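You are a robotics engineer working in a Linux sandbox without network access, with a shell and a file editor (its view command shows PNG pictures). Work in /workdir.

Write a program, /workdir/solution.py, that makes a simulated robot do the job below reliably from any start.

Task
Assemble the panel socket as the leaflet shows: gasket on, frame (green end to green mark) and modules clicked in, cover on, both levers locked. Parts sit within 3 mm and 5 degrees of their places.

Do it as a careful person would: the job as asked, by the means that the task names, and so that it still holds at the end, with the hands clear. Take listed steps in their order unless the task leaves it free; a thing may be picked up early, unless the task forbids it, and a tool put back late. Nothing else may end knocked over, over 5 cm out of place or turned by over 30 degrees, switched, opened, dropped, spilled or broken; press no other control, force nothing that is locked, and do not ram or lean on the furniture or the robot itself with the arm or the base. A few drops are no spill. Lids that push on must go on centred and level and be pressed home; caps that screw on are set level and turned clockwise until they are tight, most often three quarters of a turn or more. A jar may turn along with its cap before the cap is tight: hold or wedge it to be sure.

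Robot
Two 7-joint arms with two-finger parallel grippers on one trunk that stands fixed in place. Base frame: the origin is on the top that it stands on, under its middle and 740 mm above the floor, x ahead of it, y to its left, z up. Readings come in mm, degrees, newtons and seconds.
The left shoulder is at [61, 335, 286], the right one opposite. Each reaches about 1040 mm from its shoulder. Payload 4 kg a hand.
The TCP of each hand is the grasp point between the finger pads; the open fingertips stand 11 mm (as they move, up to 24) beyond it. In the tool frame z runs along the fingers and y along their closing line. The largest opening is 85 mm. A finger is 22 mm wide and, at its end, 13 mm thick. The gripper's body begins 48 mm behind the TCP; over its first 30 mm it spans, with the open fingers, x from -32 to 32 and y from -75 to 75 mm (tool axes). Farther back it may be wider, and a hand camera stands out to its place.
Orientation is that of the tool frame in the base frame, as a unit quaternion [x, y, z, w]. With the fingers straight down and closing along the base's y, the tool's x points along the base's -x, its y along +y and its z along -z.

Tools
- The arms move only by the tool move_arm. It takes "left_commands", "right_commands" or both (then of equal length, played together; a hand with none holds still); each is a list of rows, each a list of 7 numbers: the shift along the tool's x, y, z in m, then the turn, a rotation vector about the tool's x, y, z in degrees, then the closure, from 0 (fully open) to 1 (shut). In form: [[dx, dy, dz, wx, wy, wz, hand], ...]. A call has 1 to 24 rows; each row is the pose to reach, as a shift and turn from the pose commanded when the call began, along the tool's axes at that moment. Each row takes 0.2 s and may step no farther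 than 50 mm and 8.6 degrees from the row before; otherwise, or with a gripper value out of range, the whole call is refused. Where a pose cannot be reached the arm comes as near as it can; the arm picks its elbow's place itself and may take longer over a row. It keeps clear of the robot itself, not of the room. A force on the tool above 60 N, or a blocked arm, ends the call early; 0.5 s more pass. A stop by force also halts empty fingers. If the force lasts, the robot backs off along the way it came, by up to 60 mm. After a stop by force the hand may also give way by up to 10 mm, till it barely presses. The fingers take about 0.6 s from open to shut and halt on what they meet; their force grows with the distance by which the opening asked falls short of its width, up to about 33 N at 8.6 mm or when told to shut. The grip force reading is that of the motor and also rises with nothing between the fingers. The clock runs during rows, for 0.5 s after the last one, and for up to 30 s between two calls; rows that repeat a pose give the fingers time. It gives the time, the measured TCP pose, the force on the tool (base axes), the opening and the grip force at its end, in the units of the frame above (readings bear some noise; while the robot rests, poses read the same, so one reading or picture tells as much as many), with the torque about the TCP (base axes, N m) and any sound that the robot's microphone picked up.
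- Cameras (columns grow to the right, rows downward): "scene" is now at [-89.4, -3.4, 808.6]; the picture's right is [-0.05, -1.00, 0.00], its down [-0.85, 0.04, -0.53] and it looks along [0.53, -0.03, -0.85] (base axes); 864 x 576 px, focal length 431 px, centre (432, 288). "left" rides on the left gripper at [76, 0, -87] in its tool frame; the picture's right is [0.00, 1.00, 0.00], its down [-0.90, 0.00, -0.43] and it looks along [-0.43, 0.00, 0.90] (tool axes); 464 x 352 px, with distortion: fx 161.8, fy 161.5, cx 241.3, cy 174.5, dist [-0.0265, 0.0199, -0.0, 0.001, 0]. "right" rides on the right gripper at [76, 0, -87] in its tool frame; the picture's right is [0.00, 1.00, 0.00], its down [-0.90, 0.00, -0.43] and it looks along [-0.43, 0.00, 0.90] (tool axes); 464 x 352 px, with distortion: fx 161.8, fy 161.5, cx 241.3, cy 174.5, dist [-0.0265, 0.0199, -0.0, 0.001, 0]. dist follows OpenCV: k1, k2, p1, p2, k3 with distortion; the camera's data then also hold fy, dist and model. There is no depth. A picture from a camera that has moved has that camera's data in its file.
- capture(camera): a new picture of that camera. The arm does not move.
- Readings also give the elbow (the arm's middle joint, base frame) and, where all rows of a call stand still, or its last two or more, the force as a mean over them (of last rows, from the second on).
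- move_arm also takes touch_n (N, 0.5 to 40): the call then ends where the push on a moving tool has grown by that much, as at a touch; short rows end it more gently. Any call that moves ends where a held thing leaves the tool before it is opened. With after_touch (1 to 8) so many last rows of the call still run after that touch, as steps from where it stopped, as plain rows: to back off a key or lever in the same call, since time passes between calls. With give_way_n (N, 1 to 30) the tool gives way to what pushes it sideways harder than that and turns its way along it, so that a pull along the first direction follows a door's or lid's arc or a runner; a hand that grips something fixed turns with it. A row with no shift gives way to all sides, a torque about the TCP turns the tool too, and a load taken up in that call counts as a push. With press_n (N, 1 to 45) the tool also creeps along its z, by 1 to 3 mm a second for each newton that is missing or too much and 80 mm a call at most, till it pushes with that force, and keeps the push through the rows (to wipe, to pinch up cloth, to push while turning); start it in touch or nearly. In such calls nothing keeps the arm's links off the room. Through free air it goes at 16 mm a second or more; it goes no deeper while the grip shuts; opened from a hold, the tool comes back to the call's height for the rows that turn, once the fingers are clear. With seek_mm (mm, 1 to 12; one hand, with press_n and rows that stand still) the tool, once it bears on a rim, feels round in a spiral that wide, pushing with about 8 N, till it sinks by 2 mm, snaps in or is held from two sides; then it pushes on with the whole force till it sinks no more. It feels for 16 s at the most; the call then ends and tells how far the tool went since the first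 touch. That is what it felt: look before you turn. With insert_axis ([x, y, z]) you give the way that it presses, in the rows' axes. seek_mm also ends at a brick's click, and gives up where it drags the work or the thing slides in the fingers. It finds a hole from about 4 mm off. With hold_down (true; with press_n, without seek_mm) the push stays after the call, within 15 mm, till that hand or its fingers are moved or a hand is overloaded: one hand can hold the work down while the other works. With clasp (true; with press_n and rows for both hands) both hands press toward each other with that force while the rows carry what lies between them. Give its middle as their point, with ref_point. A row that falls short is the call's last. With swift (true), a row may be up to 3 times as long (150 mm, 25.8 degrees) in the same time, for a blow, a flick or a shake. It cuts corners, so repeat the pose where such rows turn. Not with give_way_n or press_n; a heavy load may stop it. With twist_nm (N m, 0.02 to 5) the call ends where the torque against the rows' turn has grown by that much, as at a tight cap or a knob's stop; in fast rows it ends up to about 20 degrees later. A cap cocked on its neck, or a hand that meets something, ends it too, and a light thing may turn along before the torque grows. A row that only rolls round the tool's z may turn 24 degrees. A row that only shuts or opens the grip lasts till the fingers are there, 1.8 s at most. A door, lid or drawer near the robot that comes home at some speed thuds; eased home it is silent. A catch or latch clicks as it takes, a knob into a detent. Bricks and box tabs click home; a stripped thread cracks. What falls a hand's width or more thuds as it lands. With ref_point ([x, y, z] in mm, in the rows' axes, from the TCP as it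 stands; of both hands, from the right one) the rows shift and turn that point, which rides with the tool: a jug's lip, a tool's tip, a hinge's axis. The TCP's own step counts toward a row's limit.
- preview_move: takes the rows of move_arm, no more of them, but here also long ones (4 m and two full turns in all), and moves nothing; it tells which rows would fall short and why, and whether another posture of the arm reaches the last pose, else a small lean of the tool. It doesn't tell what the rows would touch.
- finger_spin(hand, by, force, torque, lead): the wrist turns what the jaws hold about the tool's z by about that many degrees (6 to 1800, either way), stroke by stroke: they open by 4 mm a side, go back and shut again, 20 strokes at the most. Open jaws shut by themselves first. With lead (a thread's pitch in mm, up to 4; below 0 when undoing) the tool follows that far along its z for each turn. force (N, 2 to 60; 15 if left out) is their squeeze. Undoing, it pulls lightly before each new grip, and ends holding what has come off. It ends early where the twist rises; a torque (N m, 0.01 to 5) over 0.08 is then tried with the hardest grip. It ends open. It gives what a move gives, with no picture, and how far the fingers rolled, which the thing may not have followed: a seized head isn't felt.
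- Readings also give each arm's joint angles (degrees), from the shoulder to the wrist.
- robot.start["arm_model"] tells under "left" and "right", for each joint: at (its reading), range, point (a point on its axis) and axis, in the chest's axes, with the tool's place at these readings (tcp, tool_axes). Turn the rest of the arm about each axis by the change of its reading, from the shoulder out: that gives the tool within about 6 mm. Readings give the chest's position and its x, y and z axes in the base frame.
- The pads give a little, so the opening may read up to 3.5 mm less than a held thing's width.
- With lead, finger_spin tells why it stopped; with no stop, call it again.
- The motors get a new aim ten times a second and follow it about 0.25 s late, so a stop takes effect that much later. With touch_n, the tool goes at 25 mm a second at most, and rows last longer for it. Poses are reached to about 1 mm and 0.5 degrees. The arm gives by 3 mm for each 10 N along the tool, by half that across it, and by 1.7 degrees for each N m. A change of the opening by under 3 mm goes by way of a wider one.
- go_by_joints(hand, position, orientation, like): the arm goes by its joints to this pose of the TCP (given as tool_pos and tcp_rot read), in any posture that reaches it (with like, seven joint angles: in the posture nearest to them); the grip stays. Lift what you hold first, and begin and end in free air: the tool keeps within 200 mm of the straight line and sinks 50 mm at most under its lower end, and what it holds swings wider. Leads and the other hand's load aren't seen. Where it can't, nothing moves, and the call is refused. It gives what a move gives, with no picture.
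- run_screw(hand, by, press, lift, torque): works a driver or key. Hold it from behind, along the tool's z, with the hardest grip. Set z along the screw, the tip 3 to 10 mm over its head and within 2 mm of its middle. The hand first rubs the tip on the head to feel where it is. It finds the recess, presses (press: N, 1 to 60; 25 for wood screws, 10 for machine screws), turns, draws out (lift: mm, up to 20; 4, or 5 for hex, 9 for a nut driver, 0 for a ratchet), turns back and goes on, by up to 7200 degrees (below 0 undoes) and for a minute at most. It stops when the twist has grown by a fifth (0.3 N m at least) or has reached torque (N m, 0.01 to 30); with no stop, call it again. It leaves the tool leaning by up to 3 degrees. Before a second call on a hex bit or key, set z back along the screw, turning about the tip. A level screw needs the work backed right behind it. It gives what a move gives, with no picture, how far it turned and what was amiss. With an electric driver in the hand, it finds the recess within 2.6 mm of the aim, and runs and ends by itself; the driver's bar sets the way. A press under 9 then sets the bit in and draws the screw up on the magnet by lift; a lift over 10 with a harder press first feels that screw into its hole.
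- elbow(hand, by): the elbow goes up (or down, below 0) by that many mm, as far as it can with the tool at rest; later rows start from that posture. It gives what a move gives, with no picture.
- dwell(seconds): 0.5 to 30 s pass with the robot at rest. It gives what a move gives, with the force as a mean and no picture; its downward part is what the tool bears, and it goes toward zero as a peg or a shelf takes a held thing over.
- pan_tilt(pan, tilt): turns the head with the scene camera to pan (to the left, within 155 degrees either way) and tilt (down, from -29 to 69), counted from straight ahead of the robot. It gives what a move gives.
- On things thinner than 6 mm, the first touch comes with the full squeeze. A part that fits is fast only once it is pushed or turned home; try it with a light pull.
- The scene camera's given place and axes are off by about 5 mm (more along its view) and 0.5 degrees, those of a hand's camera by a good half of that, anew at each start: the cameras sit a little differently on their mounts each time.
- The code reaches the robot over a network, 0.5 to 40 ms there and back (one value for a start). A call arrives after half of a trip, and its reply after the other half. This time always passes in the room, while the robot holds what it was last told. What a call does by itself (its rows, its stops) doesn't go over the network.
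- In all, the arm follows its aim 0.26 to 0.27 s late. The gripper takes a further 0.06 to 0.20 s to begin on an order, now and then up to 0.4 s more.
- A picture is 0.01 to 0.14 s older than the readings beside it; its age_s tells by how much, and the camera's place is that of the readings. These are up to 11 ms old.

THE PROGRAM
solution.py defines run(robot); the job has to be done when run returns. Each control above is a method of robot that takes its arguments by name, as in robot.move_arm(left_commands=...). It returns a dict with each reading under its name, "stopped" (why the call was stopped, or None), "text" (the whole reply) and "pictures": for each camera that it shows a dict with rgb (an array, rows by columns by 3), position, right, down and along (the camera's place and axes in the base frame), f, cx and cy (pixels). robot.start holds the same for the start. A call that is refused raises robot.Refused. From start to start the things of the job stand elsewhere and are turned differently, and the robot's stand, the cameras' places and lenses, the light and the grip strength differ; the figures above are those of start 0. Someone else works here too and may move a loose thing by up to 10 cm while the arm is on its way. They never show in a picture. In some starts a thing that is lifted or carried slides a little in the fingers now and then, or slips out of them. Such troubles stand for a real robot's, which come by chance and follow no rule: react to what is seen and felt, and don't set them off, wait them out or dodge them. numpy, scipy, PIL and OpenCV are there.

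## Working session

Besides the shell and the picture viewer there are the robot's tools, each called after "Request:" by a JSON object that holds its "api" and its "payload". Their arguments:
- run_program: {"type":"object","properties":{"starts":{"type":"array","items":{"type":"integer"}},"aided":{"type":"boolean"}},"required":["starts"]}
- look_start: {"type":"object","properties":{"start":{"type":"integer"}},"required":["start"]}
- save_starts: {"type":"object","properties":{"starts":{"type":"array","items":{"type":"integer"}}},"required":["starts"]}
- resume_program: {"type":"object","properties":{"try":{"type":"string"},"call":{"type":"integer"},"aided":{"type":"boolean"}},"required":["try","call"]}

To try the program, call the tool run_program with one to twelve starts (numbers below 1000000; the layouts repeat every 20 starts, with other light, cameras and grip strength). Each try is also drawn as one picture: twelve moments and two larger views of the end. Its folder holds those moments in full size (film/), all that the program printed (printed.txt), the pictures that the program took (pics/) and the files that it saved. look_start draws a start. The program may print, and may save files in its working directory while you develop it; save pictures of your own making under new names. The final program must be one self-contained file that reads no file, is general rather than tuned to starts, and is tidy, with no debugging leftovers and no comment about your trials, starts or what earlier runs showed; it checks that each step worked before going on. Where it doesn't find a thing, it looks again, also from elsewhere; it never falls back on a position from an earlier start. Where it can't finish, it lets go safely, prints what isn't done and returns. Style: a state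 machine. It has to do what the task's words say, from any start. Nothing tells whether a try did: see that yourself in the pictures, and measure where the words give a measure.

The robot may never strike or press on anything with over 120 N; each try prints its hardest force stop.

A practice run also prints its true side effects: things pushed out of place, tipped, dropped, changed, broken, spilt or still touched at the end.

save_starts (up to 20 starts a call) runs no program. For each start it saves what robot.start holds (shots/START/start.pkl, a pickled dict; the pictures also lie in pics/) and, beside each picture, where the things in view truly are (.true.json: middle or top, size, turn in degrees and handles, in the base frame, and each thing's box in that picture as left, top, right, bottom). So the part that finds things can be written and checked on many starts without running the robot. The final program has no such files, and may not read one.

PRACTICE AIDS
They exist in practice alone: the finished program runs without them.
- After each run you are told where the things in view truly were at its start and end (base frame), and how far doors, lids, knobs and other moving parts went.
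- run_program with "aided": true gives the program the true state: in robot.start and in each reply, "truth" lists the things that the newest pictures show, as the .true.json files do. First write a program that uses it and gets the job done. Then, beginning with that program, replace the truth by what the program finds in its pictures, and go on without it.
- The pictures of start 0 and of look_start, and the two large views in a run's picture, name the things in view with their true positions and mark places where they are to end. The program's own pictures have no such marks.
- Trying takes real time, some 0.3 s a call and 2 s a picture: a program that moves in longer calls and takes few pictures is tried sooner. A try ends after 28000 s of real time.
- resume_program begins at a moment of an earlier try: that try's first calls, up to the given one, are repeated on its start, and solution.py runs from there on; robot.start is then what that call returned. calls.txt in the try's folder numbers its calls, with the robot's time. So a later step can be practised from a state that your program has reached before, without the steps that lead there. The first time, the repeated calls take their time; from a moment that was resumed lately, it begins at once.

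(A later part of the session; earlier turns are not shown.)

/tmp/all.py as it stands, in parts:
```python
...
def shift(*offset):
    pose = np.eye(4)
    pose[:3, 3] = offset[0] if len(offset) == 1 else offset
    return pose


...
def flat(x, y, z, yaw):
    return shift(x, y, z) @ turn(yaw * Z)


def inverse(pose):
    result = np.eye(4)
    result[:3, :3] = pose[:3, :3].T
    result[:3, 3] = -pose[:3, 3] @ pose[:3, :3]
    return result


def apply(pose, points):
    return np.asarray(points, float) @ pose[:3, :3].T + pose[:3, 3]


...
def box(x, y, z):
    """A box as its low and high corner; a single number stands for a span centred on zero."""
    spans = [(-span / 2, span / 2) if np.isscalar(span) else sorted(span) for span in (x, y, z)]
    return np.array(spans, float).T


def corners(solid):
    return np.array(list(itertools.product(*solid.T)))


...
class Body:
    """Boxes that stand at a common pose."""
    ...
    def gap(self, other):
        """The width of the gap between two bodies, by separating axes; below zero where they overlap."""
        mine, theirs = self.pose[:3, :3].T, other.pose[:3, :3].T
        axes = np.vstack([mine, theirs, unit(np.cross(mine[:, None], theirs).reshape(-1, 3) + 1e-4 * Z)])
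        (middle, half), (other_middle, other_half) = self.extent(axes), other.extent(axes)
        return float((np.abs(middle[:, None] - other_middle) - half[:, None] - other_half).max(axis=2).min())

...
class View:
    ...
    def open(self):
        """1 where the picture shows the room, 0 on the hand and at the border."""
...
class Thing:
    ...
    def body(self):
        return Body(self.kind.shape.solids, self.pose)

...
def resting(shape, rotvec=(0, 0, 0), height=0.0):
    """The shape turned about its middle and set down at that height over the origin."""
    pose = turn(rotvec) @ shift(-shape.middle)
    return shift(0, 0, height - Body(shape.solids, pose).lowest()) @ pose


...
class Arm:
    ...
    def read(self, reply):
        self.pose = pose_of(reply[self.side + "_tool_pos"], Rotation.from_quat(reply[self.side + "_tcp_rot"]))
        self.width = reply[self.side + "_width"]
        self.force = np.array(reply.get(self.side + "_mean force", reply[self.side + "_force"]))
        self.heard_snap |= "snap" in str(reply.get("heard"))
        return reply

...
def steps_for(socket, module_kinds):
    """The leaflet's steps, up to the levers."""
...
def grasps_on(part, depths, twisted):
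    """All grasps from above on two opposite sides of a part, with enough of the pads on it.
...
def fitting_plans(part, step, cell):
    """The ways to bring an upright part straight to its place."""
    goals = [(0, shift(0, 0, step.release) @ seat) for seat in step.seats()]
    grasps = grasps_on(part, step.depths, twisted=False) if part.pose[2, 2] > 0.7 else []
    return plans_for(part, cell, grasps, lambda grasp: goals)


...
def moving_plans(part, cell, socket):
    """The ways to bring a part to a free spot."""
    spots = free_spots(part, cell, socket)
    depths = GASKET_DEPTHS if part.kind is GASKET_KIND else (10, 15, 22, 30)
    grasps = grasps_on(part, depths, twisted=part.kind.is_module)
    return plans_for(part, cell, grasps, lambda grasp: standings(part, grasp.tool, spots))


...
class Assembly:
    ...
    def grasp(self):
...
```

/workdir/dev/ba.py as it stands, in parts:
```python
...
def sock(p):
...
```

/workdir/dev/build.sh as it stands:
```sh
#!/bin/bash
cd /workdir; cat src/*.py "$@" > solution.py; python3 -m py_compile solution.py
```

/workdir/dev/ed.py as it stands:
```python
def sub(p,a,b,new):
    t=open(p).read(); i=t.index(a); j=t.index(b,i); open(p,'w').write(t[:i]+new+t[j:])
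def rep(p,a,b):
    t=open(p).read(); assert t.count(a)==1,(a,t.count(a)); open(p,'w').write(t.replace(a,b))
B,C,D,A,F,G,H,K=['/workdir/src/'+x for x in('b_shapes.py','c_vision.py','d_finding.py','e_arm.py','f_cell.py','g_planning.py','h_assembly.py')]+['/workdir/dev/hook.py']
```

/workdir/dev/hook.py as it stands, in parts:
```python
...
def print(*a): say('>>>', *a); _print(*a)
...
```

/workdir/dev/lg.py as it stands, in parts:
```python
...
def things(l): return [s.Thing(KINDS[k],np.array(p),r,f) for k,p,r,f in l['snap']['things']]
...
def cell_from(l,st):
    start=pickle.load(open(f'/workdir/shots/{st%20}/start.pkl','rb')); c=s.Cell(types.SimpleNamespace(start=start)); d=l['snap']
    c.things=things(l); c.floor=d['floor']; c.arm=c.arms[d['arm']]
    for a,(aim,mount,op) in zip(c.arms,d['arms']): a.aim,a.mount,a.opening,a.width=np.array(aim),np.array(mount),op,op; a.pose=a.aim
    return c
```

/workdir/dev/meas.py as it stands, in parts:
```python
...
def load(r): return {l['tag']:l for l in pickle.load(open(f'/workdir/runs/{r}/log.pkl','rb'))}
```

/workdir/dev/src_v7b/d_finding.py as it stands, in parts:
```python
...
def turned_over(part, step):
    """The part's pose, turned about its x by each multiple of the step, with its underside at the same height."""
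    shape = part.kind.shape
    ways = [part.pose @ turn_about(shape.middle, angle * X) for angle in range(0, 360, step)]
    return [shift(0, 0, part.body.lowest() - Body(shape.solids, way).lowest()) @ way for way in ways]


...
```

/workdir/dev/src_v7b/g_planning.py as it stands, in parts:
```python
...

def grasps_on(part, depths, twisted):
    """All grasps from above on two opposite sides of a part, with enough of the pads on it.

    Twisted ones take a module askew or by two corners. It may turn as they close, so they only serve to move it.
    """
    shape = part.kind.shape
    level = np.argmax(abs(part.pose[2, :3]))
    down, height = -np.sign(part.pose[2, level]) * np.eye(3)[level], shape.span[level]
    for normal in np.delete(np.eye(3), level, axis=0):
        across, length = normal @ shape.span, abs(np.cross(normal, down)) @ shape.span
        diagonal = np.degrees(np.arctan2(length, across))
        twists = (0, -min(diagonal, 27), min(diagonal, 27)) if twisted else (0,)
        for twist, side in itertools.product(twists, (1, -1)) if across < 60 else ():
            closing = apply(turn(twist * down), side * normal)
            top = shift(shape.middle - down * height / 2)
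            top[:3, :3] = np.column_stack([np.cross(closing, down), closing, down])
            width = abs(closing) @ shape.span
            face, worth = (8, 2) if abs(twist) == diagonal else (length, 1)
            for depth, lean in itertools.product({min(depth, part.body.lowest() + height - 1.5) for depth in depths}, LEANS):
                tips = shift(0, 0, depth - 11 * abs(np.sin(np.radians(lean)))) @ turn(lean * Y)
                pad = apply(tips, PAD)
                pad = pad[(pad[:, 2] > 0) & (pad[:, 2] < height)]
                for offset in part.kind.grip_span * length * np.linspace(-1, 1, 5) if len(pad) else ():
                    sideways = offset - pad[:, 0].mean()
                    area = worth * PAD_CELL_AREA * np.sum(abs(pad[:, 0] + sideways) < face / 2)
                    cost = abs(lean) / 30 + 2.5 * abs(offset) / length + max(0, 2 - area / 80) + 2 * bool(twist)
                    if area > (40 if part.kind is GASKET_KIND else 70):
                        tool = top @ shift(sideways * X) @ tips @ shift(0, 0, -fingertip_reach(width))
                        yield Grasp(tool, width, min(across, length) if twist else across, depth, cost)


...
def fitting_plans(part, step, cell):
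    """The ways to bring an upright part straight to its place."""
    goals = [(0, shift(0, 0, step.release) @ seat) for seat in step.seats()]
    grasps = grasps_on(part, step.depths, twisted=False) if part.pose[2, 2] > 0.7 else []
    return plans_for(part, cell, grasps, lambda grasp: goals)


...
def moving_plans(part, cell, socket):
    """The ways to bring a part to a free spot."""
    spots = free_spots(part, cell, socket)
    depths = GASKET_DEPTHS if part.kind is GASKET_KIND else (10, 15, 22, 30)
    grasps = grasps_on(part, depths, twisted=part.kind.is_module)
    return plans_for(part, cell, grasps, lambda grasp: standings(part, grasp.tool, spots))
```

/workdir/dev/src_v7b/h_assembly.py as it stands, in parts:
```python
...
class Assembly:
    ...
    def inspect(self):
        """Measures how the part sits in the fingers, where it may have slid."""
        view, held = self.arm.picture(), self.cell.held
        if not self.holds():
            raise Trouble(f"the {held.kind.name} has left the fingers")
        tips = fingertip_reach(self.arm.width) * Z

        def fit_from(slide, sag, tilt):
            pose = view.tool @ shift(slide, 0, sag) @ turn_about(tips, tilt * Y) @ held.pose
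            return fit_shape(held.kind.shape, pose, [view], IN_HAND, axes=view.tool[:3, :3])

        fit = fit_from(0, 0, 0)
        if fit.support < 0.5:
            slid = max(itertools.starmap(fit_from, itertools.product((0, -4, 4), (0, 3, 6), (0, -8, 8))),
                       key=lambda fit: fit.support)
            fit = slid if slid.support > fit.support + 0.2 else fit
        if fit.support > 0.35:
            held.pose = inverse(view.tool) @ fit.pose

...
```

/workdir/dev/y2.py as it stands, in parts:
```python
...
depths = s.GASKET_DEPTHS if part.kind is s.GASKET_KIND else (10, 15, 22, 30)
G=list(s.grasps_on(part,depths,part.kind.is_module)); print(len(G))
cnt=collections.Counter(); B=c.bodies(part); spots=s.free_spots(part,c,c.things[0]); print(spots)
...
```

```bash
cd /workdir/dev; export OMP_NUM_THREADS=1; python3 - <<'EOF'
from ed import *
sub(G,"def grasps_on(part","    shape = part.kind.shape\n    level",'''def grasps_on(part, depths, rough):
    """All grasps from above on two opposite sides of a part, with enough of the pads on it.

    Rough ones take a long part near its end, or a module askew or by two corners. The part may turn in
    them, so they only serve to move it.
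    """
''')
rep(G,"if twisted else (0,)\n","if rough and part.kind.is_module else (0,)\n        spans = [*part.kind.grip_span * np.linspace(-1, 1, 5), *((-0.42, 0.42, -0.31, 0.31) if rough and length > 60 else ())]\n")
rep(G,"for offset in part.kind.grip_span * length * np.linspace(-1, 1, 5) if len(pad) else ():","for offset in length * np.array(spans) if len(pad) else ():")
rep(G,"twisted=False","rough=False")
rep(G,"twisted=part.kind.is_module","rough=True")
rep(H,"""            slid = max(itertools.starmap(fit_from, itertools.product((0, -4, 4), (0, 3, 6), (0, -8, 8))),
""","""            sags = np.arange(0, max(self.plan.grasp.depth - 4, 7), 3)
            slid = max(itertools.starmap(fit_from, itertools.product((0, -4, 4), sags, (0, -8, 8))),
""")
t=open('y2.py').read().replace("part.kind.is_module))","True))"); open('y2.py','w').write(t)
EOF
python3 y2.py 027_start49 688
```

```text
cover [122.3   6.   46. ] r[ 31.8 171.4  24.8] [124.5  11.   27.7]
648
[(np.float64(2.5135059914769733), array([371.8, -88.5,   0.1])), (np.float64(2.634593065502646), array([318.6, -35.6,   0. ])), (np.float64(3.6839327153475123), array([ 425.2, -176.7,    0.1]))]
('gap leaflet', 17) 12
('gap leaflet', 22) 20
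('gap leaflet', 23) 4
('gap leaflet', 33) 37
('gap leaflet', 46) 57
('gap leaflet', 60) 68
('gap robot', 17) 60
('gap robot', 22) 52
('gap robot', 23) 68
('gap robot', 33) 35
('gap robot', 35) 72
('gap robot', 46) 15
('gap robot', 48) 66
('gap robot', 60) 4
('gap robot', 62) 50
('strain', 48) 6
('strain', 62) 22
0 1.660956621170044
```

```bash
cd /workdir/dev; export OMP_NUM_THREADS=1; cat > mc.py <<'EOF'
"""random landing spots: is there a way on?"""
from lg import *
import glob
rng=np.random.default_rng(int(sys.argv[1])); N=int(sys.argv[2])
files=sorted(glob.glob('/workdir/runs/02[57]*/snaps.pkl'))
K={k.colour[0]:k for k in s.MODULE_KINDS}; cases=[]
def trial(st,d,pose,kindi):
    c=cell_from(dict(snap=d),st); c.leaflet=c.things[1]; sock=c.things[0]
    step=s.steps_for(sock.pose,[K[x] for x in 'owbwpy'])[9-d['left']]; part=c.things[kindi]; part.pose=pose
    for n in range(6):
        if s.fitting_plans(part,step,c): return n
        P=s.moving_plans(part,c,sock)
        if not P: return -1-n
        part.pose=P[0].goal; c.spots.append(part.middle)
    return 9
if __name__=='__main__':
  for it in range(N):
    f=files[rng.integers(len(files))]; st=int(f.split('start')[1].split('/')[0]); S=[d for d in pickle.load(open(f,'rb')) if d['left']]
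    d=S[rng.integers(len(S))]; T=things(dict(snap=d)); sock=T[0]
    step=s.steps_for(sock.pose,[K[x] for x in 'owbwpy'])[9-d['left']]
    P=[i for i,t in enumerate(T) if t.kind is step.kind and not t.fitted]
    if not P: continue
    part=T[P[0]]; O=[s.ROBOT]+[t.body for t in T if t is not part]; sh=part.kind.shape; u=rng.random()
    for _ in range(200):
        p=(1-u)*part.middle+u*sock.middle+rng.normal(0,45,3)
        rv=[0*s.X,180*s.X,90*s.X,-90*s.X,90*s.Y,-90*s.Y][rng.integers(2 if part.kind is s.GASKET_KIND else 6 if part.kind.is_module else 4)]
        pose=None
        for h in (0,4,11,12,14):
            q=s.flat(p[0],p[1],0,rng.uniform(0,360))@s.resting(sh,rv,h)
            if all(s.Body(sh.solids,q).gap(o)>=-.1 for o in O) and (h==0 or any(s.Body(np.array([s.box(2,2,2)]),s.shift(p[0],p[1],h-1)).gap(o)<0 for o in O)): pose=q; break
        if pose is not None and s.apply(s.inverse(sock.pose),p)[1]>-125: break
    else: continue
    t0=time.time(); r=trial(st,d,pose,P[0]); cases.append((st,d,pose,P[0],r))
    near=min((t for t in T if t is not part),key=lambda t:t.body.gap(s.Body(sh.solids,pose)))
    print(len(cases)-1,st,part.kind.name,'moves',r,s.apply(s.inverse(sock.pose)@pose,sh.middle).round(),p[:2].round(),rv,near.kind.name,f'{near.body.gap(s.Body(sh.solids,pose)):.0f} {time.time()-t0:.0f}s',flush=True)
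    pickle.dump(cases,open(f'/tmp/mc{sys.argv[1]}.pkl','wb'))
EOF
cp -r ../src src_v7c; (SRC=/workdir/dev/src_v7c nohup nice python3 mc.py 1 250 > /tmp/mc1.txt 2>&1 &); sleep 45; cat /tmp/mc1.txt; cd ..; bash dev/build.sh dev/hook.py
```

```text
(no output)
```

Request:
{"api": "run_program", "payload": {"starts": [42,43,44,45,47,48,50,53], "aided": true}}

```text
start 42: the program ran to its end; ended at 1763 s after 1001 calls; force stops 0; side effects: none; picture: runs/028_start42/film.png
truly, at the start (base frame, mm): gasket middle [261.0, 237.0, 17.0], turned 143.0 degrees; socket cover middle [117.0, 159.0, 30.0], turned 7.0 degrees; module frame middle [401.0, 245.0, 11.0], turned -70.0 degrees; orange power module middle [650.0, 3.0, 17.0], turned -169.0 degrees; white signal module middle [400.0, -37.0, 17.0], turned -158.0 degrees; blue air module middle [484.0, -169.0, 17.0], turned 34.0 degrees; white signal module middle [372.0, 12.0, 17.0], turned -116.0 degrees; purple data module middle [579.0, 48.0, 17.0], turned -56.0 degrees; yellow brake module middle [733.0, -88.0, 17.0], turned -41.0 degrees; left locking lever middle [511.0, -17.0, 52.0], turned to 45.0 degrees (shut 0.0, open 45.0); leaflet middle [272.0, -271.0, 133.0], turned 143.0 degrees; module stand middle [605.0, -152.0, 6.0], turned 135.0 degrees; right locking lever middle [408.0, 87.0, 52.0], turned to 45.0 degrees (shut 0.0, open 45.0); ribbed parts board middle [210.0, 169.0, 7.0], turned 143.0 degrees
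truly, at the end (base frame, mm): gasket middle [480.0, 46.0, 71.0], turned 116.0 degrees; socket cover middle [117.0, 159.0, 30.0], turned 7.0 degrees; module frame middle [401.0, 245.0, 11.0], turned -70.0 degrees; orange power module middle [650.0, 3.0, 17.0], turned -169.0 degrees; white signal module middle [400.0, -37.0, 17.0], turned -158.0 degrees; blue air module middle [484.0, -169.0, 17.0], turned 34.0 degrees; white signal module middle [372.0, 12.0, 17.0], turned -116.0 degrees; purple data module middle [323.0, -68.0, 17.0], turned -55.0 degrees; yellow brake module middle [733.0, -88.0, 17.0], turned -41.0 degrees; connector hood middle [494.0, -719.0, 28.0], turned 140.0 degrees
truly, parts that move: left locking lever turns from 0 (shut) to 45 (open) degrees: 45 at the start, 44.7 to 45 on the way, 44.7 at the end; right locking lever turns from 0 (shut) to 45 (open) degrees: 45 at the start, 45 to 45 on the way, 45 at the end
insert: the gasket doesn't go in
insert: the gasket has left the fingers
recover: the right arm was stopped on its way
grasp: the fingers didn't close on the gasket
recover: the right arm was stopped on its way
look: the gasket is no longer where it was
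search: the gasket isn't found
search: the gasket isn't found
search: the gasket isn't found
search: the gasket isn't found
look: the gasket is no longer where it was
search: the gasket isn't found
search: the gasket isn't found
search: the gasket isn't found
search: the gasket isn't found
search: the gasket isn't found
search: the gasket isn't found
Not done: gasket, frame, orange module, white module, blue module, white module, purple module, yellow module, cover, lever at the green end, lever at the plain end
troubles 17 moves 2 cpu578 413 MB

start 43: the program ran to its end; ended at 982 s after 643 calls; force stops 0; side effects: none; picture: runs/028_start43/film.png
truly, at the start (base frame, mm): gasket middle [340.0, 247.0, 17.0], turned 119.0 degrees; socket cover middle [128.0, 241.0, 23.0], turned 22.0 degrees; module frame middle [419.0, -64.0, 18.0], turned 89.0 degrees; orange power module middle [473.0, -132.0, 17.0], turned 114.0 degrees; white signal module middle [566.0, -1.0, 7.0], turned 118.0 degrees; blue air module middle [575.0, 65.0, 17.0], turned -129.0 degrees; white signal module middle [538.0, 93.0, 17.0], turned -29.0 degrees; purple data module middle [453.0, -188.0, 17.0], turned -120.0 degrees; yellow brake module middle [522.0, -239.0, 17.0], turned -154.0 degrees; leaflet middle [259.0, -216.0, 133.0], turned 144.0 degrees; right locking lever middle [408.0, 87.0, 52.0], turned to 45.0 degrees (shut 0.0, open 45.0); left locking lever middle [511.0, -17.0, 52.0], turned to 45.0 degrees (shut 0.0, open 45.0); module stand middle [605.0, -152.0, 6.0], turned 135.0 degrees; ribbed parts board middle [266.0, 205.0, 7.0], turned 119.0 degrees
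truly, at the end (base frame, mm): gasket middle [459.0, 36.0, 65.0], turned 135.0 degrees; socket cover middle [460.0, 35.0, 88.0], turned 135.0 degrees; module frame middle [459.0, 36.0, 75.0], turned 135.0 degrees; orange power module middle [491.0, 4.0, 84.0], turned 135.0 degrees; white signal module middle [453.0, 42.0, 84.0], turned -45.0 degrees; blue air module middle [466.0, 29.0, 84.0], turned -45.0 degrees; white signal module middle [478.0, 17.0, 84.0], turned -44.0 degrees; connector hood middle [494.0, -719.0, 28.0], turned 140.0 degrees
truly, parts that move: right locking lever turns from 0 (shut) to 45 (open) degrees: 45 at the start, -0 to 45 on the way, -0 at the end; left locking lever turns from 0 (shut) to 45 (open) degrees: 45 at the start, -0 to 45 on the way, -0 at the end
check: the gasket doesn't sit in its place
insert: there is no way on with the cover
set_down: there is no way on with the cover
The socket is assembled.
troubles 3 moves 0 cpu121 389 MB

start 44: the program ran to its end; ended at 757 s after 482 calls; force stops 0; side effects: none; picture: runs/028_start44/film.png
truly, at the start (base frame, mm): gasket middle [214.0, 196.0, 17.0], turned 139.0 degrees; socket cover middle [70.0, 162.0, 24.0], turned 62.0 degrees; module frame middle [331.0, 259.0, 11.0], turned -45.0 degrees; orange power module middle [449.0, 80.0, 17.0], turned 44.0 degrees; white signal module middle [375.0, -66.0, 17.0], turned -51.0 degrees; blue air module middle [321.0, -95.0, 17.0], turned 65.0 degrees; white signal module middle [640.0, -72.0, 17.0], turned -20.0 degrees; purple data module middle [422.0, -96.0, 17.0], turned 43.0 degrees; yellow brake module middle [518.0, -276.0, 17.0], turned 143.0 degrees; left locking lever middle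 [441.0, -17.0, 52.0], turned to 45.0 degrees (shut 0.0, open 45.0); leaflet middle [269.0, -262.0, 133.0], turned 128.0 degrees; module stand middle [534.0, -152.0, 6.0], turned 135.0 degrees; right locking lever middle [337.0, 87.0, 52.0], turned to 45.0 degrees (shut 0.0, open 45.0); ribbed parts board middle [157.0, 132.0, 7.0], turned 139.0 degrees
truly, at the end (base frame, mm): gasket middle [389.0, 35.0, 65.0], turned 135.0 degrees; socket cover middle [389.0, 36.0, 88.0], turned 135.0 degrees; yellow brake module middle [358.0, 66.0, 84.0], turned 135.0 degrees; connector hood middle [424.0, -719.0, 28.0], turned 140.0 degrees; bench bin middle [467.0, -693.0, 43.0], turned 135.0 degrees; connector hood middle [497.0, -654.0, 28.0], turned 130.0 degrees
truly, parts that move: left locking lever turns from 0 (shut) to 45 (open) degrees: 45 at the start, -0 to 45 on the way, -0 at the end; right locking lever turns from 0 (shut) to 45 (open) degrees: 45 at the start, -0 to 45 on the way, -0 at the end
The socket is assembled.
troubles 0 moves 0 cpu89 364 MB

start 45: the program ran to its end; ended at 713 s after 482 calls; force stops 0; side effects: none; picture: runs/028_start45/film.png
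truly, at the start (base frame, mm): gasket middle [374.0, 171.0, 17.0], turned 134.0 degrees; socket cover middle [259.0, 146.0, 31.0], turned 113.0 degrees; module frame middle [366.0, -103.0, 11.0], turned -99.0 degrees; orange power module middle [595.0, -151.0, 17.0], turned -172.0 degrees; white signal module middle [632.0, -118.0, 17.0], turned 179.0 degrees; blue air module middle [535.0, -207.0, 17.0], turned 105.0 degrees; white signal module middle [575.0, -315.0, 17.0], turned -117.0 degrees; purple data module middle [666.0, -17.0, 17.0], turned -103.0 degrees; yellow brake module middle [480.0, -298.0, 17.0], turned 166.0 degrees; leaflet middle [321.0, -328.0, 133.0], turned 133.0 degrees; right locking lever middle [478.0, 16.0, 52.0], turned to 45.0 degrees (shut 0.0, open 45.0); left locking lever middle [582.0, -87.0, 52.0], turned to 45.0 degrees (shut 0.0, open 45.0); module stand middle [675.0, -223.0, 6.0], turned 135.0 degrees; ribbed parts board middle [313.0, 112.0, 7.0], turned 134.0 degrees
truly, at the end (base frame, mm): gasket middle [531.0, -35.0, 65.0], turned -45.0 degrees; socket cover middle [531.0, -35.0, 88.0], turned -45.0 degrees; module frame middle [529.0, -34.0, 75.0], turned 135.0 degrees; orange power module middle [561.0, -66.0, 84.0], turned -45.0 degrees; white signal module middle [549.0, -54.0, 84.0], turned 135.0 degrees; blue air module middle [537.0, -42.0, 84.0], turned 135.0 degrees; white signal module middle [524.0, -29.0, 84.0], turned -45.0 degrees; purple data module middle [512.0, -17.0, 84.0], turned -45.0 degrees; yellow brake module middle [499.0, -4.0, 84.0], turned 135.0 degrees
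truly, parts that move: right locking lever turns from 0 (shut) to 45 (open) degrees: 45 at the start, -0 to 45 on the way, -0 at the end; left locking lever turns from 0 (shut) to 45 (open) degrees: 45 at the start, -0 to 45 on the way, 0 at the end
The socket is assembled.
troubles 0 moves 0 cpu93 394 MB

start 47: the program ran to its end; ended at 782 s after 510 calls; force stops 0; side effects: none; picture: runs/028_start47/film.png
truly, at the start (base frame, mm): gasket middle [423.0, 155.0, 17.0], turned 121.0 degrees; socket cover middle [411.0, -62.0, 28.0], turned -110.0 degrees; module frame middle [355.0, 135.0, 25.0], turned -71.0 degrees; orange power module middle [770.0, -336.0, 17.0], turned 96.0 degrees; white signal module middle [591.0, 14.0, 17.0], turned 59.0 degrees; blue air module middle [629.0, -170.0, 23.0], turned -125.0 degrees; white signal module middle [479.0, -150.0, 17.0], turned -98.0 degrees; purple data module middle [367.0, -185.0, 17.0], turned -78.0 degrees; yellow brake module middle [551.0, -270.0, 17.0], turned 47.0 degrees; right locking lever middle [478.0, 16.0, 52.0], turned to 45.0 degrees (shut 0.0, open 45.0); leaflet middle [274.0, -294.0, 133.0], turned 133.0 degrees; ribbed parts board middle [351.0, 111.0, 7.0], turned 121.0 degrees; left locking lever middle [582.0, -87.0, 52.0], turned to 45.0 degrees (shut 0.0, open 45.0); module stand middle [646.0, -197.0, 6.0], turned 129.0 degrees
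truly, at the end (base frame, mm): gasket middle [531.0, -36.0, 65.0], turned -45.0 degrees; socket cover middle [531.0, -35.0, 88.0], turned 135.0 degrees; module frame middle [529.0, -34.0, 75.0], turned 135.0 degrees; orange power module middle [561.0, -66.0, 84.0], turned 135.0 degrees; white signal module middle [549.0, -54.0, 84.0], turned -46.0 degrees; blue air module middle [537.0, -42.0, 84.0], turned -45.0 degrees; white signal module middle [524.0, -29.0, 84.0], turned -45.0 degrees; purple data module middle [512.0, -17.0, 84.0], turned -45.0 degrees; yellow brake module middle [499.0, -4.0, 84.0], turned 135.0 degrees
truly, parts that move: right locking lever turns from 0 (shut) to 45 (open) degrees: 45 at the start, -0 to 45 on the way, 0 at the end; left locking lever turns from 0 (shut) to 45 (open) degrees: 45 at the start, -0 to 45 on the way, 0 at the end
insert: the cover doesn't go in
The socket is assembled.
troubles 1 moves 0 cpu103 395 MB

start 48: the program ran to its end; ended at 973 s after 636 calls; force stops 0; side effects: none; picture: runs/028_start48/film.png
truly, at the start (base frame, mm): gasket middle [467.0, 130.0, 17.0], turned 117.0 degrees; socket cover middle [281.0, 42.0, 27.0], turned -56.0 degrees; module frame middle [432.0, 8.0, 26.0], turned 93.0 degrees; orange power module middle [800.0, -273.0, 17.0], turned 115.0 degrees; white signal module middle [501.0, -110.0, 17.0], turned 36.0 degrees; blue air module middle [483.0, -159.0, 17.0], turned 41.0 degrees; white signal module middle [624.0, 6.0, 17.0], turned -97.0 degrees; purple data module middle [397.0, -138.0, 17.0], turned 29.0 degrees; yellow brake module middle [665.0, -87.0, 17.0], turned -162.0 degrees; left locking lever middle [582.0, -87.0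, 52.0], turned to 45.0 degrees (shut 0.0, open 45.0); leaflet middle [253.0, -249.0, 133.0], turned 136.0 degrees; module stand middle [675.0, -223.0, 6.0], turned 135.0 degrees; right locking lever middle [478.0, 16.0, 52.0], turned to 45.0 degrees (shut 0.0, open 45.0); ribbed parts board middle [391.0, 92.0, 7.0], turned 117.0 degrees
truly, at the end (base frame, mm): gasket middle [530.0, -35.0, 65.0], turned -45.0 degrees; socket cover middle [530.0, -35.0, 88.0], turned 135.0 degrees; module frame middle [529.0, -34.0, 75.0], turned 135.0 degrees; white signal module middle [549.0, -54.0, 84.0], turned -46.0 degrees; blue air module middle [537.0, -42.0, 84.0], turned 135.0 degrees; white signal module middle [524.0, -29.0, 84.0], turned -45.0 degrees; yellow brake module middle [499.0, -4.0, 84.0], turned -45.0 degrees
truly, parts that move: left locking lever turns from 0 (shut) to 45 (open) degrees: 45 at the start, -0 to 45 on the way, 0 at the end; right locking lever turns from 0 (shut) to 45 (open) degrees: 45 at the start, -0 to 45 on the way, -0 at the end
insert: the right arm was stopped on its way
insert: the right arm was stopped on its way
The socket is assembled.
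troubles 2 moves 0 cpu187 394 MB

start 50: the program ran to its end; ended at 1695 s after 1025 calls; force stops 0; side effects: none; picture: runs/028_start50/film.png
truly, at the start (base frame, mm): gasket middle [711.0, 138.0, 17.0], turned 67.0 degrees; socket cover middle [522.0, 90.0, 21.0], turned 176.0 degrees; module frame middle [668.0, 266.0, 14.0], turned -157.0 degrees; orange power module middle [345.0, 39.0, 17.0], turned 108.0 degrees; white signal module middle [292.0, -41.0, 17.0], turned 32.0 degrees; blue air module middle [151.0, 12.0, 17.0], turned 33.0 degrees; white signal module middle [584.0, -66.0, 17.0], turned -86.0 degrees; purple data module middle [373.0, -157.0, 20.0], turned 112.0 degrees; yellow brake module middle [235.0, -304.0, 17.0], turned 41.0 degrees; leaflet middle [317.0, 264.0, 133.0], turned 56.0 degrees; right locking lever middle [511.0, 16.0, 52.0], turned to 45.0 degrees (shut 0.0, open 45.0); left locking lever middle [408.0, -87.0, 52.0], turned to 45.0 degrees (shut 0.0, open 45.0); ribbed parts board middle [632.0, 171.0, 7.0], turned 67.0 degrees; module stand middle [265.0, -168.0, 6.0], turned 45.0 degrees
truly, at the end (base frame, mm): gasket middle [460.0, -35.0, 65.0], turned 45.0 degrees; socket cover middle [459.0, -35.0, 88.0], turned -135.0 degrees; module frame middle [461.0, -34.0, 75.0], turned 45.0 degrees; orange power module middle [428.0, -66.0, 84.0], turned -135.0 degrees; white signal module middle [466.0, -29.0, 84.0], turned -135.0 degrees; blue air module middle [453.0, -42.0, 84.0], turned -135.0 degrees; white signal module middle [441.0, -54.0, 84.0], turned -135.0 degrees; yellow brake module middle [491.0, -4.0, 84.0], turned 45.0 degrees
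truly, parts that move: right locking lever turns from 0 (shut) to 45 (open) degrees: 45 at the start, -0 to 45 on the way, 0 at the end; left locking lever turns from 0 (shut) to 45 (open) degrees: 45 at the start, -0 to 45 on the way, 0 at the end
check: the gasket doesn't sit in its place
check: the gasket doesn't sit in its place
check: the gasket doesn't sit in its place
insert: the frame doesn't go in
look: the blue module is no longer where it was
search: the blue module isn't found
search: the blue module isn't found
search: the blue module isn't found
insert: the white module doesn't go in
insert: the yellow module doesn't go in
The socket is assembled.
troubles 10 moves 0 cpu241 395 MB

start 53: the program ran to its end; ended at 683 s after 459 calls; force stops 0; side effects: none; picture: runs/028_start53/film.png
truly, at the start (base frame, mm): gasket middle [388.0, 202.0, 17.0], turned 127.0 degrees; socket cover middle [439.0, -69.0, 28.0], turned -75.0 degrees; module frame middle [257.0, 169.0, 21.0], turned -142.0 degrees; orange power module middle [524.0, -197.0, 17.0], turned -45.0 degrees; white signal module middle [424.0, 60.0, 17.0], turned -80.0 degrees; blue air module middle [657.0, -13.0, 17.0], turned -147.0 degrees; white signal module middle [743.0, -335.0, 17.0], turned 31.0 degrees; purple data module middle [584.0, -150.0, 17.0], turned -167.0 degrees; yellow brake module middle [622.0, -355.0, 17.0], turned -33.0 degrees; leaflet middle [338.0, -293.0, 133.0], turned 143.0 degrees; right locking lever middle [478.0, 16.0, 52.0], turned to 44.2 degrees (shut 0.0, open 45.0); ribbed parts board middle [320.0, 151.0, 7.0], turned 127.0 degrees; left locking lever middle [582.0, -87.0, 52.0], turned to 45.0 degrees (shut 0.0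, open 45.0); module stand middle [675.0, -223.0, 6.0], turned 135.0 degrees
truly, at the end (base frame, mm): gasket middle [531.0, -35.0, 65.0], turned -45.0 degrees; socket cover middle [530.0, -35.0, 88.0], turned -45.0 degrees; module frame middle [529.0, -34.0, 75.0], turned 135.0 degrees; orange power module middle [561.0, -66.0, 84.0], turned -45.0 degrees; blue air module middle [537.0, -42.0, 84.0], turned 135.0 degrees; white signal module middle [524.0, -29.0, 84.0], turned -45.0 degrees; purple data module middle [512.0, -17.0, 84.0], turned -45.0 degrees; yellow brake module middle [499.0, -4.0, 84.0], turned -45.0 degrees
truly, parts that move: right locking lever turns from 0 (shut) to 45 (open) degrees: 44.2 at the start, -0 to 44.2 on the way, -0 at the end; left locking lever turns from 0 (shut) to 45 (open) degrees: 45 at the start, -0 to 45 on the way, 0 at the end
The socket is assembled.
troubles 0 moves 0 cpu90 406 MB
```

```bash
cd /workdir; cut -c1-200 runs/028_start42/dev.txt | sed -n '12,100p'; cat /tmp/mc1.txt | head
```

```text
[152 253s]     fit grasp 0.81 [ 1.2 -2.9 -0. ] r[ 0.  -0.  -0.1]
[158 262s]     in hand [0.8 2.8 0.7] r[-0.2 -0.1  0.1] w52.3 sup0.79/0.79 err[ 3.7  1.2 -0.4] tilt0
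[162 266s]     in hand [-0.1  0.2  0.4] r[ 0.1 -0.1 -0.2] w52.3 sup0.82/0.82 err[ 4.  -0.4 -0.6] tilt0
[164 270s]     move_arm  the force on the tool changed by as much as was asked; the c
[164 270s]     down to 15.9 [-0.4 -0.6  1.6] [ 0.2 -0. ]
[165 283s]     seek to 10.7 [-0.6 -0.3  7.8] [-13.6  12.4]
[168 285s]     in hand [ 0.1 -0.   0. ] r[ 0.1 -1.7  0.3] w52.3 sup0.73/0.73 err[ 4.   0.1 -1.1] tilt1
[176 295s]     move_arm  the force on the tool changed by as much as was asked; the c
[176 295s]     down to 15.0 [-0.3  0.   1.2] [-0.5 -0.1]
[177 302s]     seek to 13.0 [-1.   0.3  7.8] [-9.2 -2.5]
[178 303s] >>> insert: the gasket doesn't go in
[179 304s]    recover -> SET_DOWN 
[183 308s]     in hand [ 0.1 -0.1  0. ] r[ 0.1 -1.8  0. ] w52.3 sup0.89/0.89 err[ 4.1  0.2 -1.5] tilt2
[185 312s]     move_arm  the force on the tool changed by as much as was asked; the c
[187 315s]    set_down -> LOOK 
[195 322s]   look gasket 0.85 [ 99. 176.   2.] tilt0 err[ 3.5 -0.9 -0.5] tilt0 2
[197 327s]   plan right INSERT cost1.2 g1.2 p0.0 w52.0 open68.0 d3.0 lean0 slide[0. 0. 0.]
[199 328s]     fit grasp 0.81 [ 0.4 -1.1 -0. ] r[ 0. -0.  0.]
[205 336s]     in hand [0.4 2.6 0.9] r[-0.2  0.3 -0.2] w52.1 sup0.69/0.69 err[ 3.7  0.1 -0.3] tilt1
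[209 340s]     in hand [-0.2  0.2  0.8] r[0.1 0.1 0. ] w52.1 sup0.73/0.73 err[ 4.1  0.5 -0.9] tilt0
[217 354s]     move_arm  it sank and bears again, or is held from two sides; the comm
[217 354s]     seek to 7.6 [-1.3  0.6  8. ] [-7.3 15.1]
[220 357s] >>> insert: the gasket has left the fingers
[225 368s] >>> recover: the right arm was stopped on its way
[230 373s]    recover -> CHOOSE 
[230 373s] CHOOSE gasket cpu73
[251 402s]     found 0.45 t5 err[-3.1 -1.9 -0.1] tilt8 | 0.00 t0 err[-25.2 -30.6 -72.5] tilt8
[263 444s]     found 0.37 t0 err[-2.2 -2.1  0.5] tilt8 | 0.16 t90 err[-36.3 -11.1 -38. ] tilt8
[263 444s]    search -> ORIENT 
[263 444s]   look gasket 0.37 [-6. -1. 75.] tilt0 err[-2.2 -2.1  0.5] tilt8 3
[265 450s]   plan right INSERT cost1.7 g0.6 p1.0 w52.0 open68.0 d7.0 lean0 slide[0. 0. 0.]
[267 452s]     fit grasp 0.46 [-0.3  2.4 -0. ] r[0.  0.  1.9]
[269 455s] >>> grasp: the fingers didn't close on the gasket
[274 465s] >>> recover: the right arm was stopped on its way
[279 471s]    recover -> CHOOSE 
[279 471s] CHOOSE gasket cpu119
[288 483s]     found 0.27 t5 err[-16.9 -22.   -2.8] tilt33 | 0.02 t0 err[ 80.9 -62.4 -33.5] tilt33 | 0.00 t0 err[-35.8 -40.3 -53.5] tilt33
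[288 483s] >>> look: the gasket is no longer where it was
[295 495s]    recover -> CHOOSE 
[295 495s] CHOOSE gasket cpu123
[316 524s]     found 0.18 t0 err[-13.9 -13.2  -7.5] tilt33 | 0.18 t90 err[  8.8  -1.9 -34. ] tilt33 | 0.09 t90 err[-40.6 -37.3 -35. ] tilt33
[328 566s]     found 0.22 t5 err[-24.  -14.8  -2.5] tilt33 | 0.00 t0 err[-38.8 -37.2 -53.5] tilt33
[340 584s]     found 0.06 t90 err[  8.9  -2.9 -35. ] tilt33
[352 601s]     found 0.10 t91 err[-41.9 -38.4 -35.4] tilt33 | 0.03 t18 err[-42.  -42.5 -57.1] tilt33
[352 601s] >>> search: the gasket isn't found
[359 616s]    recover -> CHOOSE 
[359 616s] CHOOSE gasket cpu172
[383 644s]     found 0.49 t75 err[-6.6 28.3 60.2] tilt33 | 0.42 t90 err[ -4.4  10.4 -34. ] tilt33 | 0.16 t90 err[-23.4  38.2  52. ] tilt33
[395 688s]     found 0.03 t90 err[-18.7  21.5  46.8] tilt33
[407 702s]     found 0.15 t91 err[  6.6  -0.3 -28.9] tilt33
[419 716s]     found 0.06 t101 err[-13.4  36.8  53.1] tilt33
[419 716s] >>> search: the gasket isn't found
[425 726s]    recover -> CHOOSE 
[425 726s] CHOOSE gasket cpu208
[446 755s]     found 0.23 t5 err[-25.8 -10.2   4.5] tilt33 | 0.17 t87 err[ 13.5   1.7 -33.5] tilt33 | 0.16 t5 err[-28.1 -15.5  -9.4] tilt33
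[458 798s]     found 0.24 t0 err[-21.3 -13.7   3.5] tilt33 | 0.00 t0 err[-36.6 -43.6 -53.5] tilt33
[470 813s]     found 0.17 t90 err[  7.1   1.3 -35. ] tilt33 | 0.00 t0 err[ 11.4   4.  -58.5] tilt33
[482 829s]     found 0.05 t31 err[-24.8 -16.1  -2.5] tilt33 | 0.00 t0 err[-42.6 -35.  -53.5] tilt33
[482 829s] >>> search: the gasket isn't found
[488 841s]    recover -> CHOOSE 
[488 841s] CHOOSE gasket cpu255
[512 868s]     found 0.35 t115 err[22.6 29.7 23.4] tilt33 | 0.24 t61 err[20.6 20.3 50.3] tilt33 | 0.04 t11 err[  84.6 -116.3  -47.3] tilt33
[524 911s]     found 0.09 t85 err[-2.2 10.4 -9.7] tilt33 | 0.00 t0 err[  9.9   6.4 -53.5] tilt33
[536 925s]     found 0.04 t104 err[-1.6 22.4 40.5] tilt33 | 0.02 t0 err[ 32.8  17.6 -53.5] tilt33
[536 925s] >>> search: the gasket isn't found
[542 938s]    recover -> CHOOSE 
[542 938s] CHOOSE gasket cpu295
[567 977s]     found 0.30 t80 err[ -3.2   7.2 -22.4] tilt33 | 0.22 t0 err[-21.1  -6.5  -7.5] tilt33 | 0.12 t99 err[-42.  -32.8 -15.6] tilt33
[579 1020s]     found 0.42 t90 err[  2.9   3.6 -35. ] tilt33
[579 1020s]    search -> ORIENT 
[579 1020s]   look gasket 0.42 [ -4. -29.  37.] tilt90 err[  2.9   3.6 -35. ] tilt33 3
[587 1029s]   look purple module 0.48 [-72. -92.  17.] tilt0 err[-3.1 -2.7  0. ] tilt0 2
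[589 1038s]   plan right SET_DOWN cost1.2 g0.0 p0.0 w15.0 open31.0 d30.0 lean0 slide[0. 0. 0.]
[591 1039s]     fit grasp 0.86 [-2.5 -0.8 -0. ] r[-0.   0.  -1.7]
[596 1048s]     in hand [-4.4 -0.   9. ] r[ 0.   0.6 -0. ] w14.6 sup0.20/0.41 err[-6.9 -4.3 -8.5] tilt0
[600 1053s]     in hand [-0. -0. -0.] r[ 0.   0.4 -0. ] w14.6 sup0.58/0.58 err[-6.2 -4.  -9.1] tilt0
[604 1061s]    set_down -> CHOOSE 
[604 1061s] CHOOSE gasket cpu340
[612 1068s]     found 0.10 t90 err[  1.   5. -34.] tilt27 | 0.08 t0 err[  88.9 -106.4   -6.5] tilt27 | 0.07 t59 err[  6.   22.  -39.6] tilt27
[612 1068s] >>> look: the gasket is no longer where it was
[619 1084s]    recover -> CHOOSE 
[619 1084s] CHOOSE gasket cpu343
[640 1113s]     found 0.26 t0 err[-25.  -10.2  -6.5] tilt27 | 0.23 t22 err[-2.2 -2.8  2.8] tilt27 | 0.16 t90 err[ 10.9  -4.4 -34. ] tilt27
[652 1152s]     found 0.28 t0 err[-24.  -14.9  -6.5] tilt27 | 0.02 t18 err[-41.5 -41.5 -54.6] tilt27
[664 1167s]     found 0.29 t24 err[-0.9 -2.9  3.1] tilt27
[676 1178s]     found 0.07 t97 err[  8.7  -3.3 -26.5] tilt27
[676 1178s] >>> search: the gasket isn't found
[683 1192s]    recover -> CHOOSE 
[683 1192s] CHOOSE gasket cpu378
0 49 cover moves 2 [-19. 140.  26.] [375. -77.] [90.  0.  0.] socket 16 50s
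1 46 gasket moves 9 [173.   2.  16.] [336. 157.] [180.   0.   0.] board -0 28s
2 51 white module moves 1 [-149.  -39.   15.] [593. -42.] [90.  0.  0.] stand 1 141s
3 46 yellow module moves 0 [-103.   28.   17.] [513. -57.] [0. 0. 0.] socket 9 14s
4 41 yellow module moves 2 [-27. -51.  27.] [547. -20.] [-90.  -0.  -0.] socket 0 141s
5 40 gasket moves 0 [315. -41.  16.] [711. 158.] [0. 0. 0.] board -0 1s
6 40 blue module moves 1 [ -3. 111.  15.] [379.  42.] [-90.  -0.  -0.] socket 38 74s
7 41 white module moves 1 [38. 60. 26.] [515. 105.] [90.  0.  0.] socket -0 14s
8 52 frame moves 0 [232. -17.  25.] [707. 187.] [0. 0. 0.] board -0 0s
9 49 cover moves 2 [189. 134.  40.] [231.  73.] [-90.  -0.  -0.] board 0 80s
```

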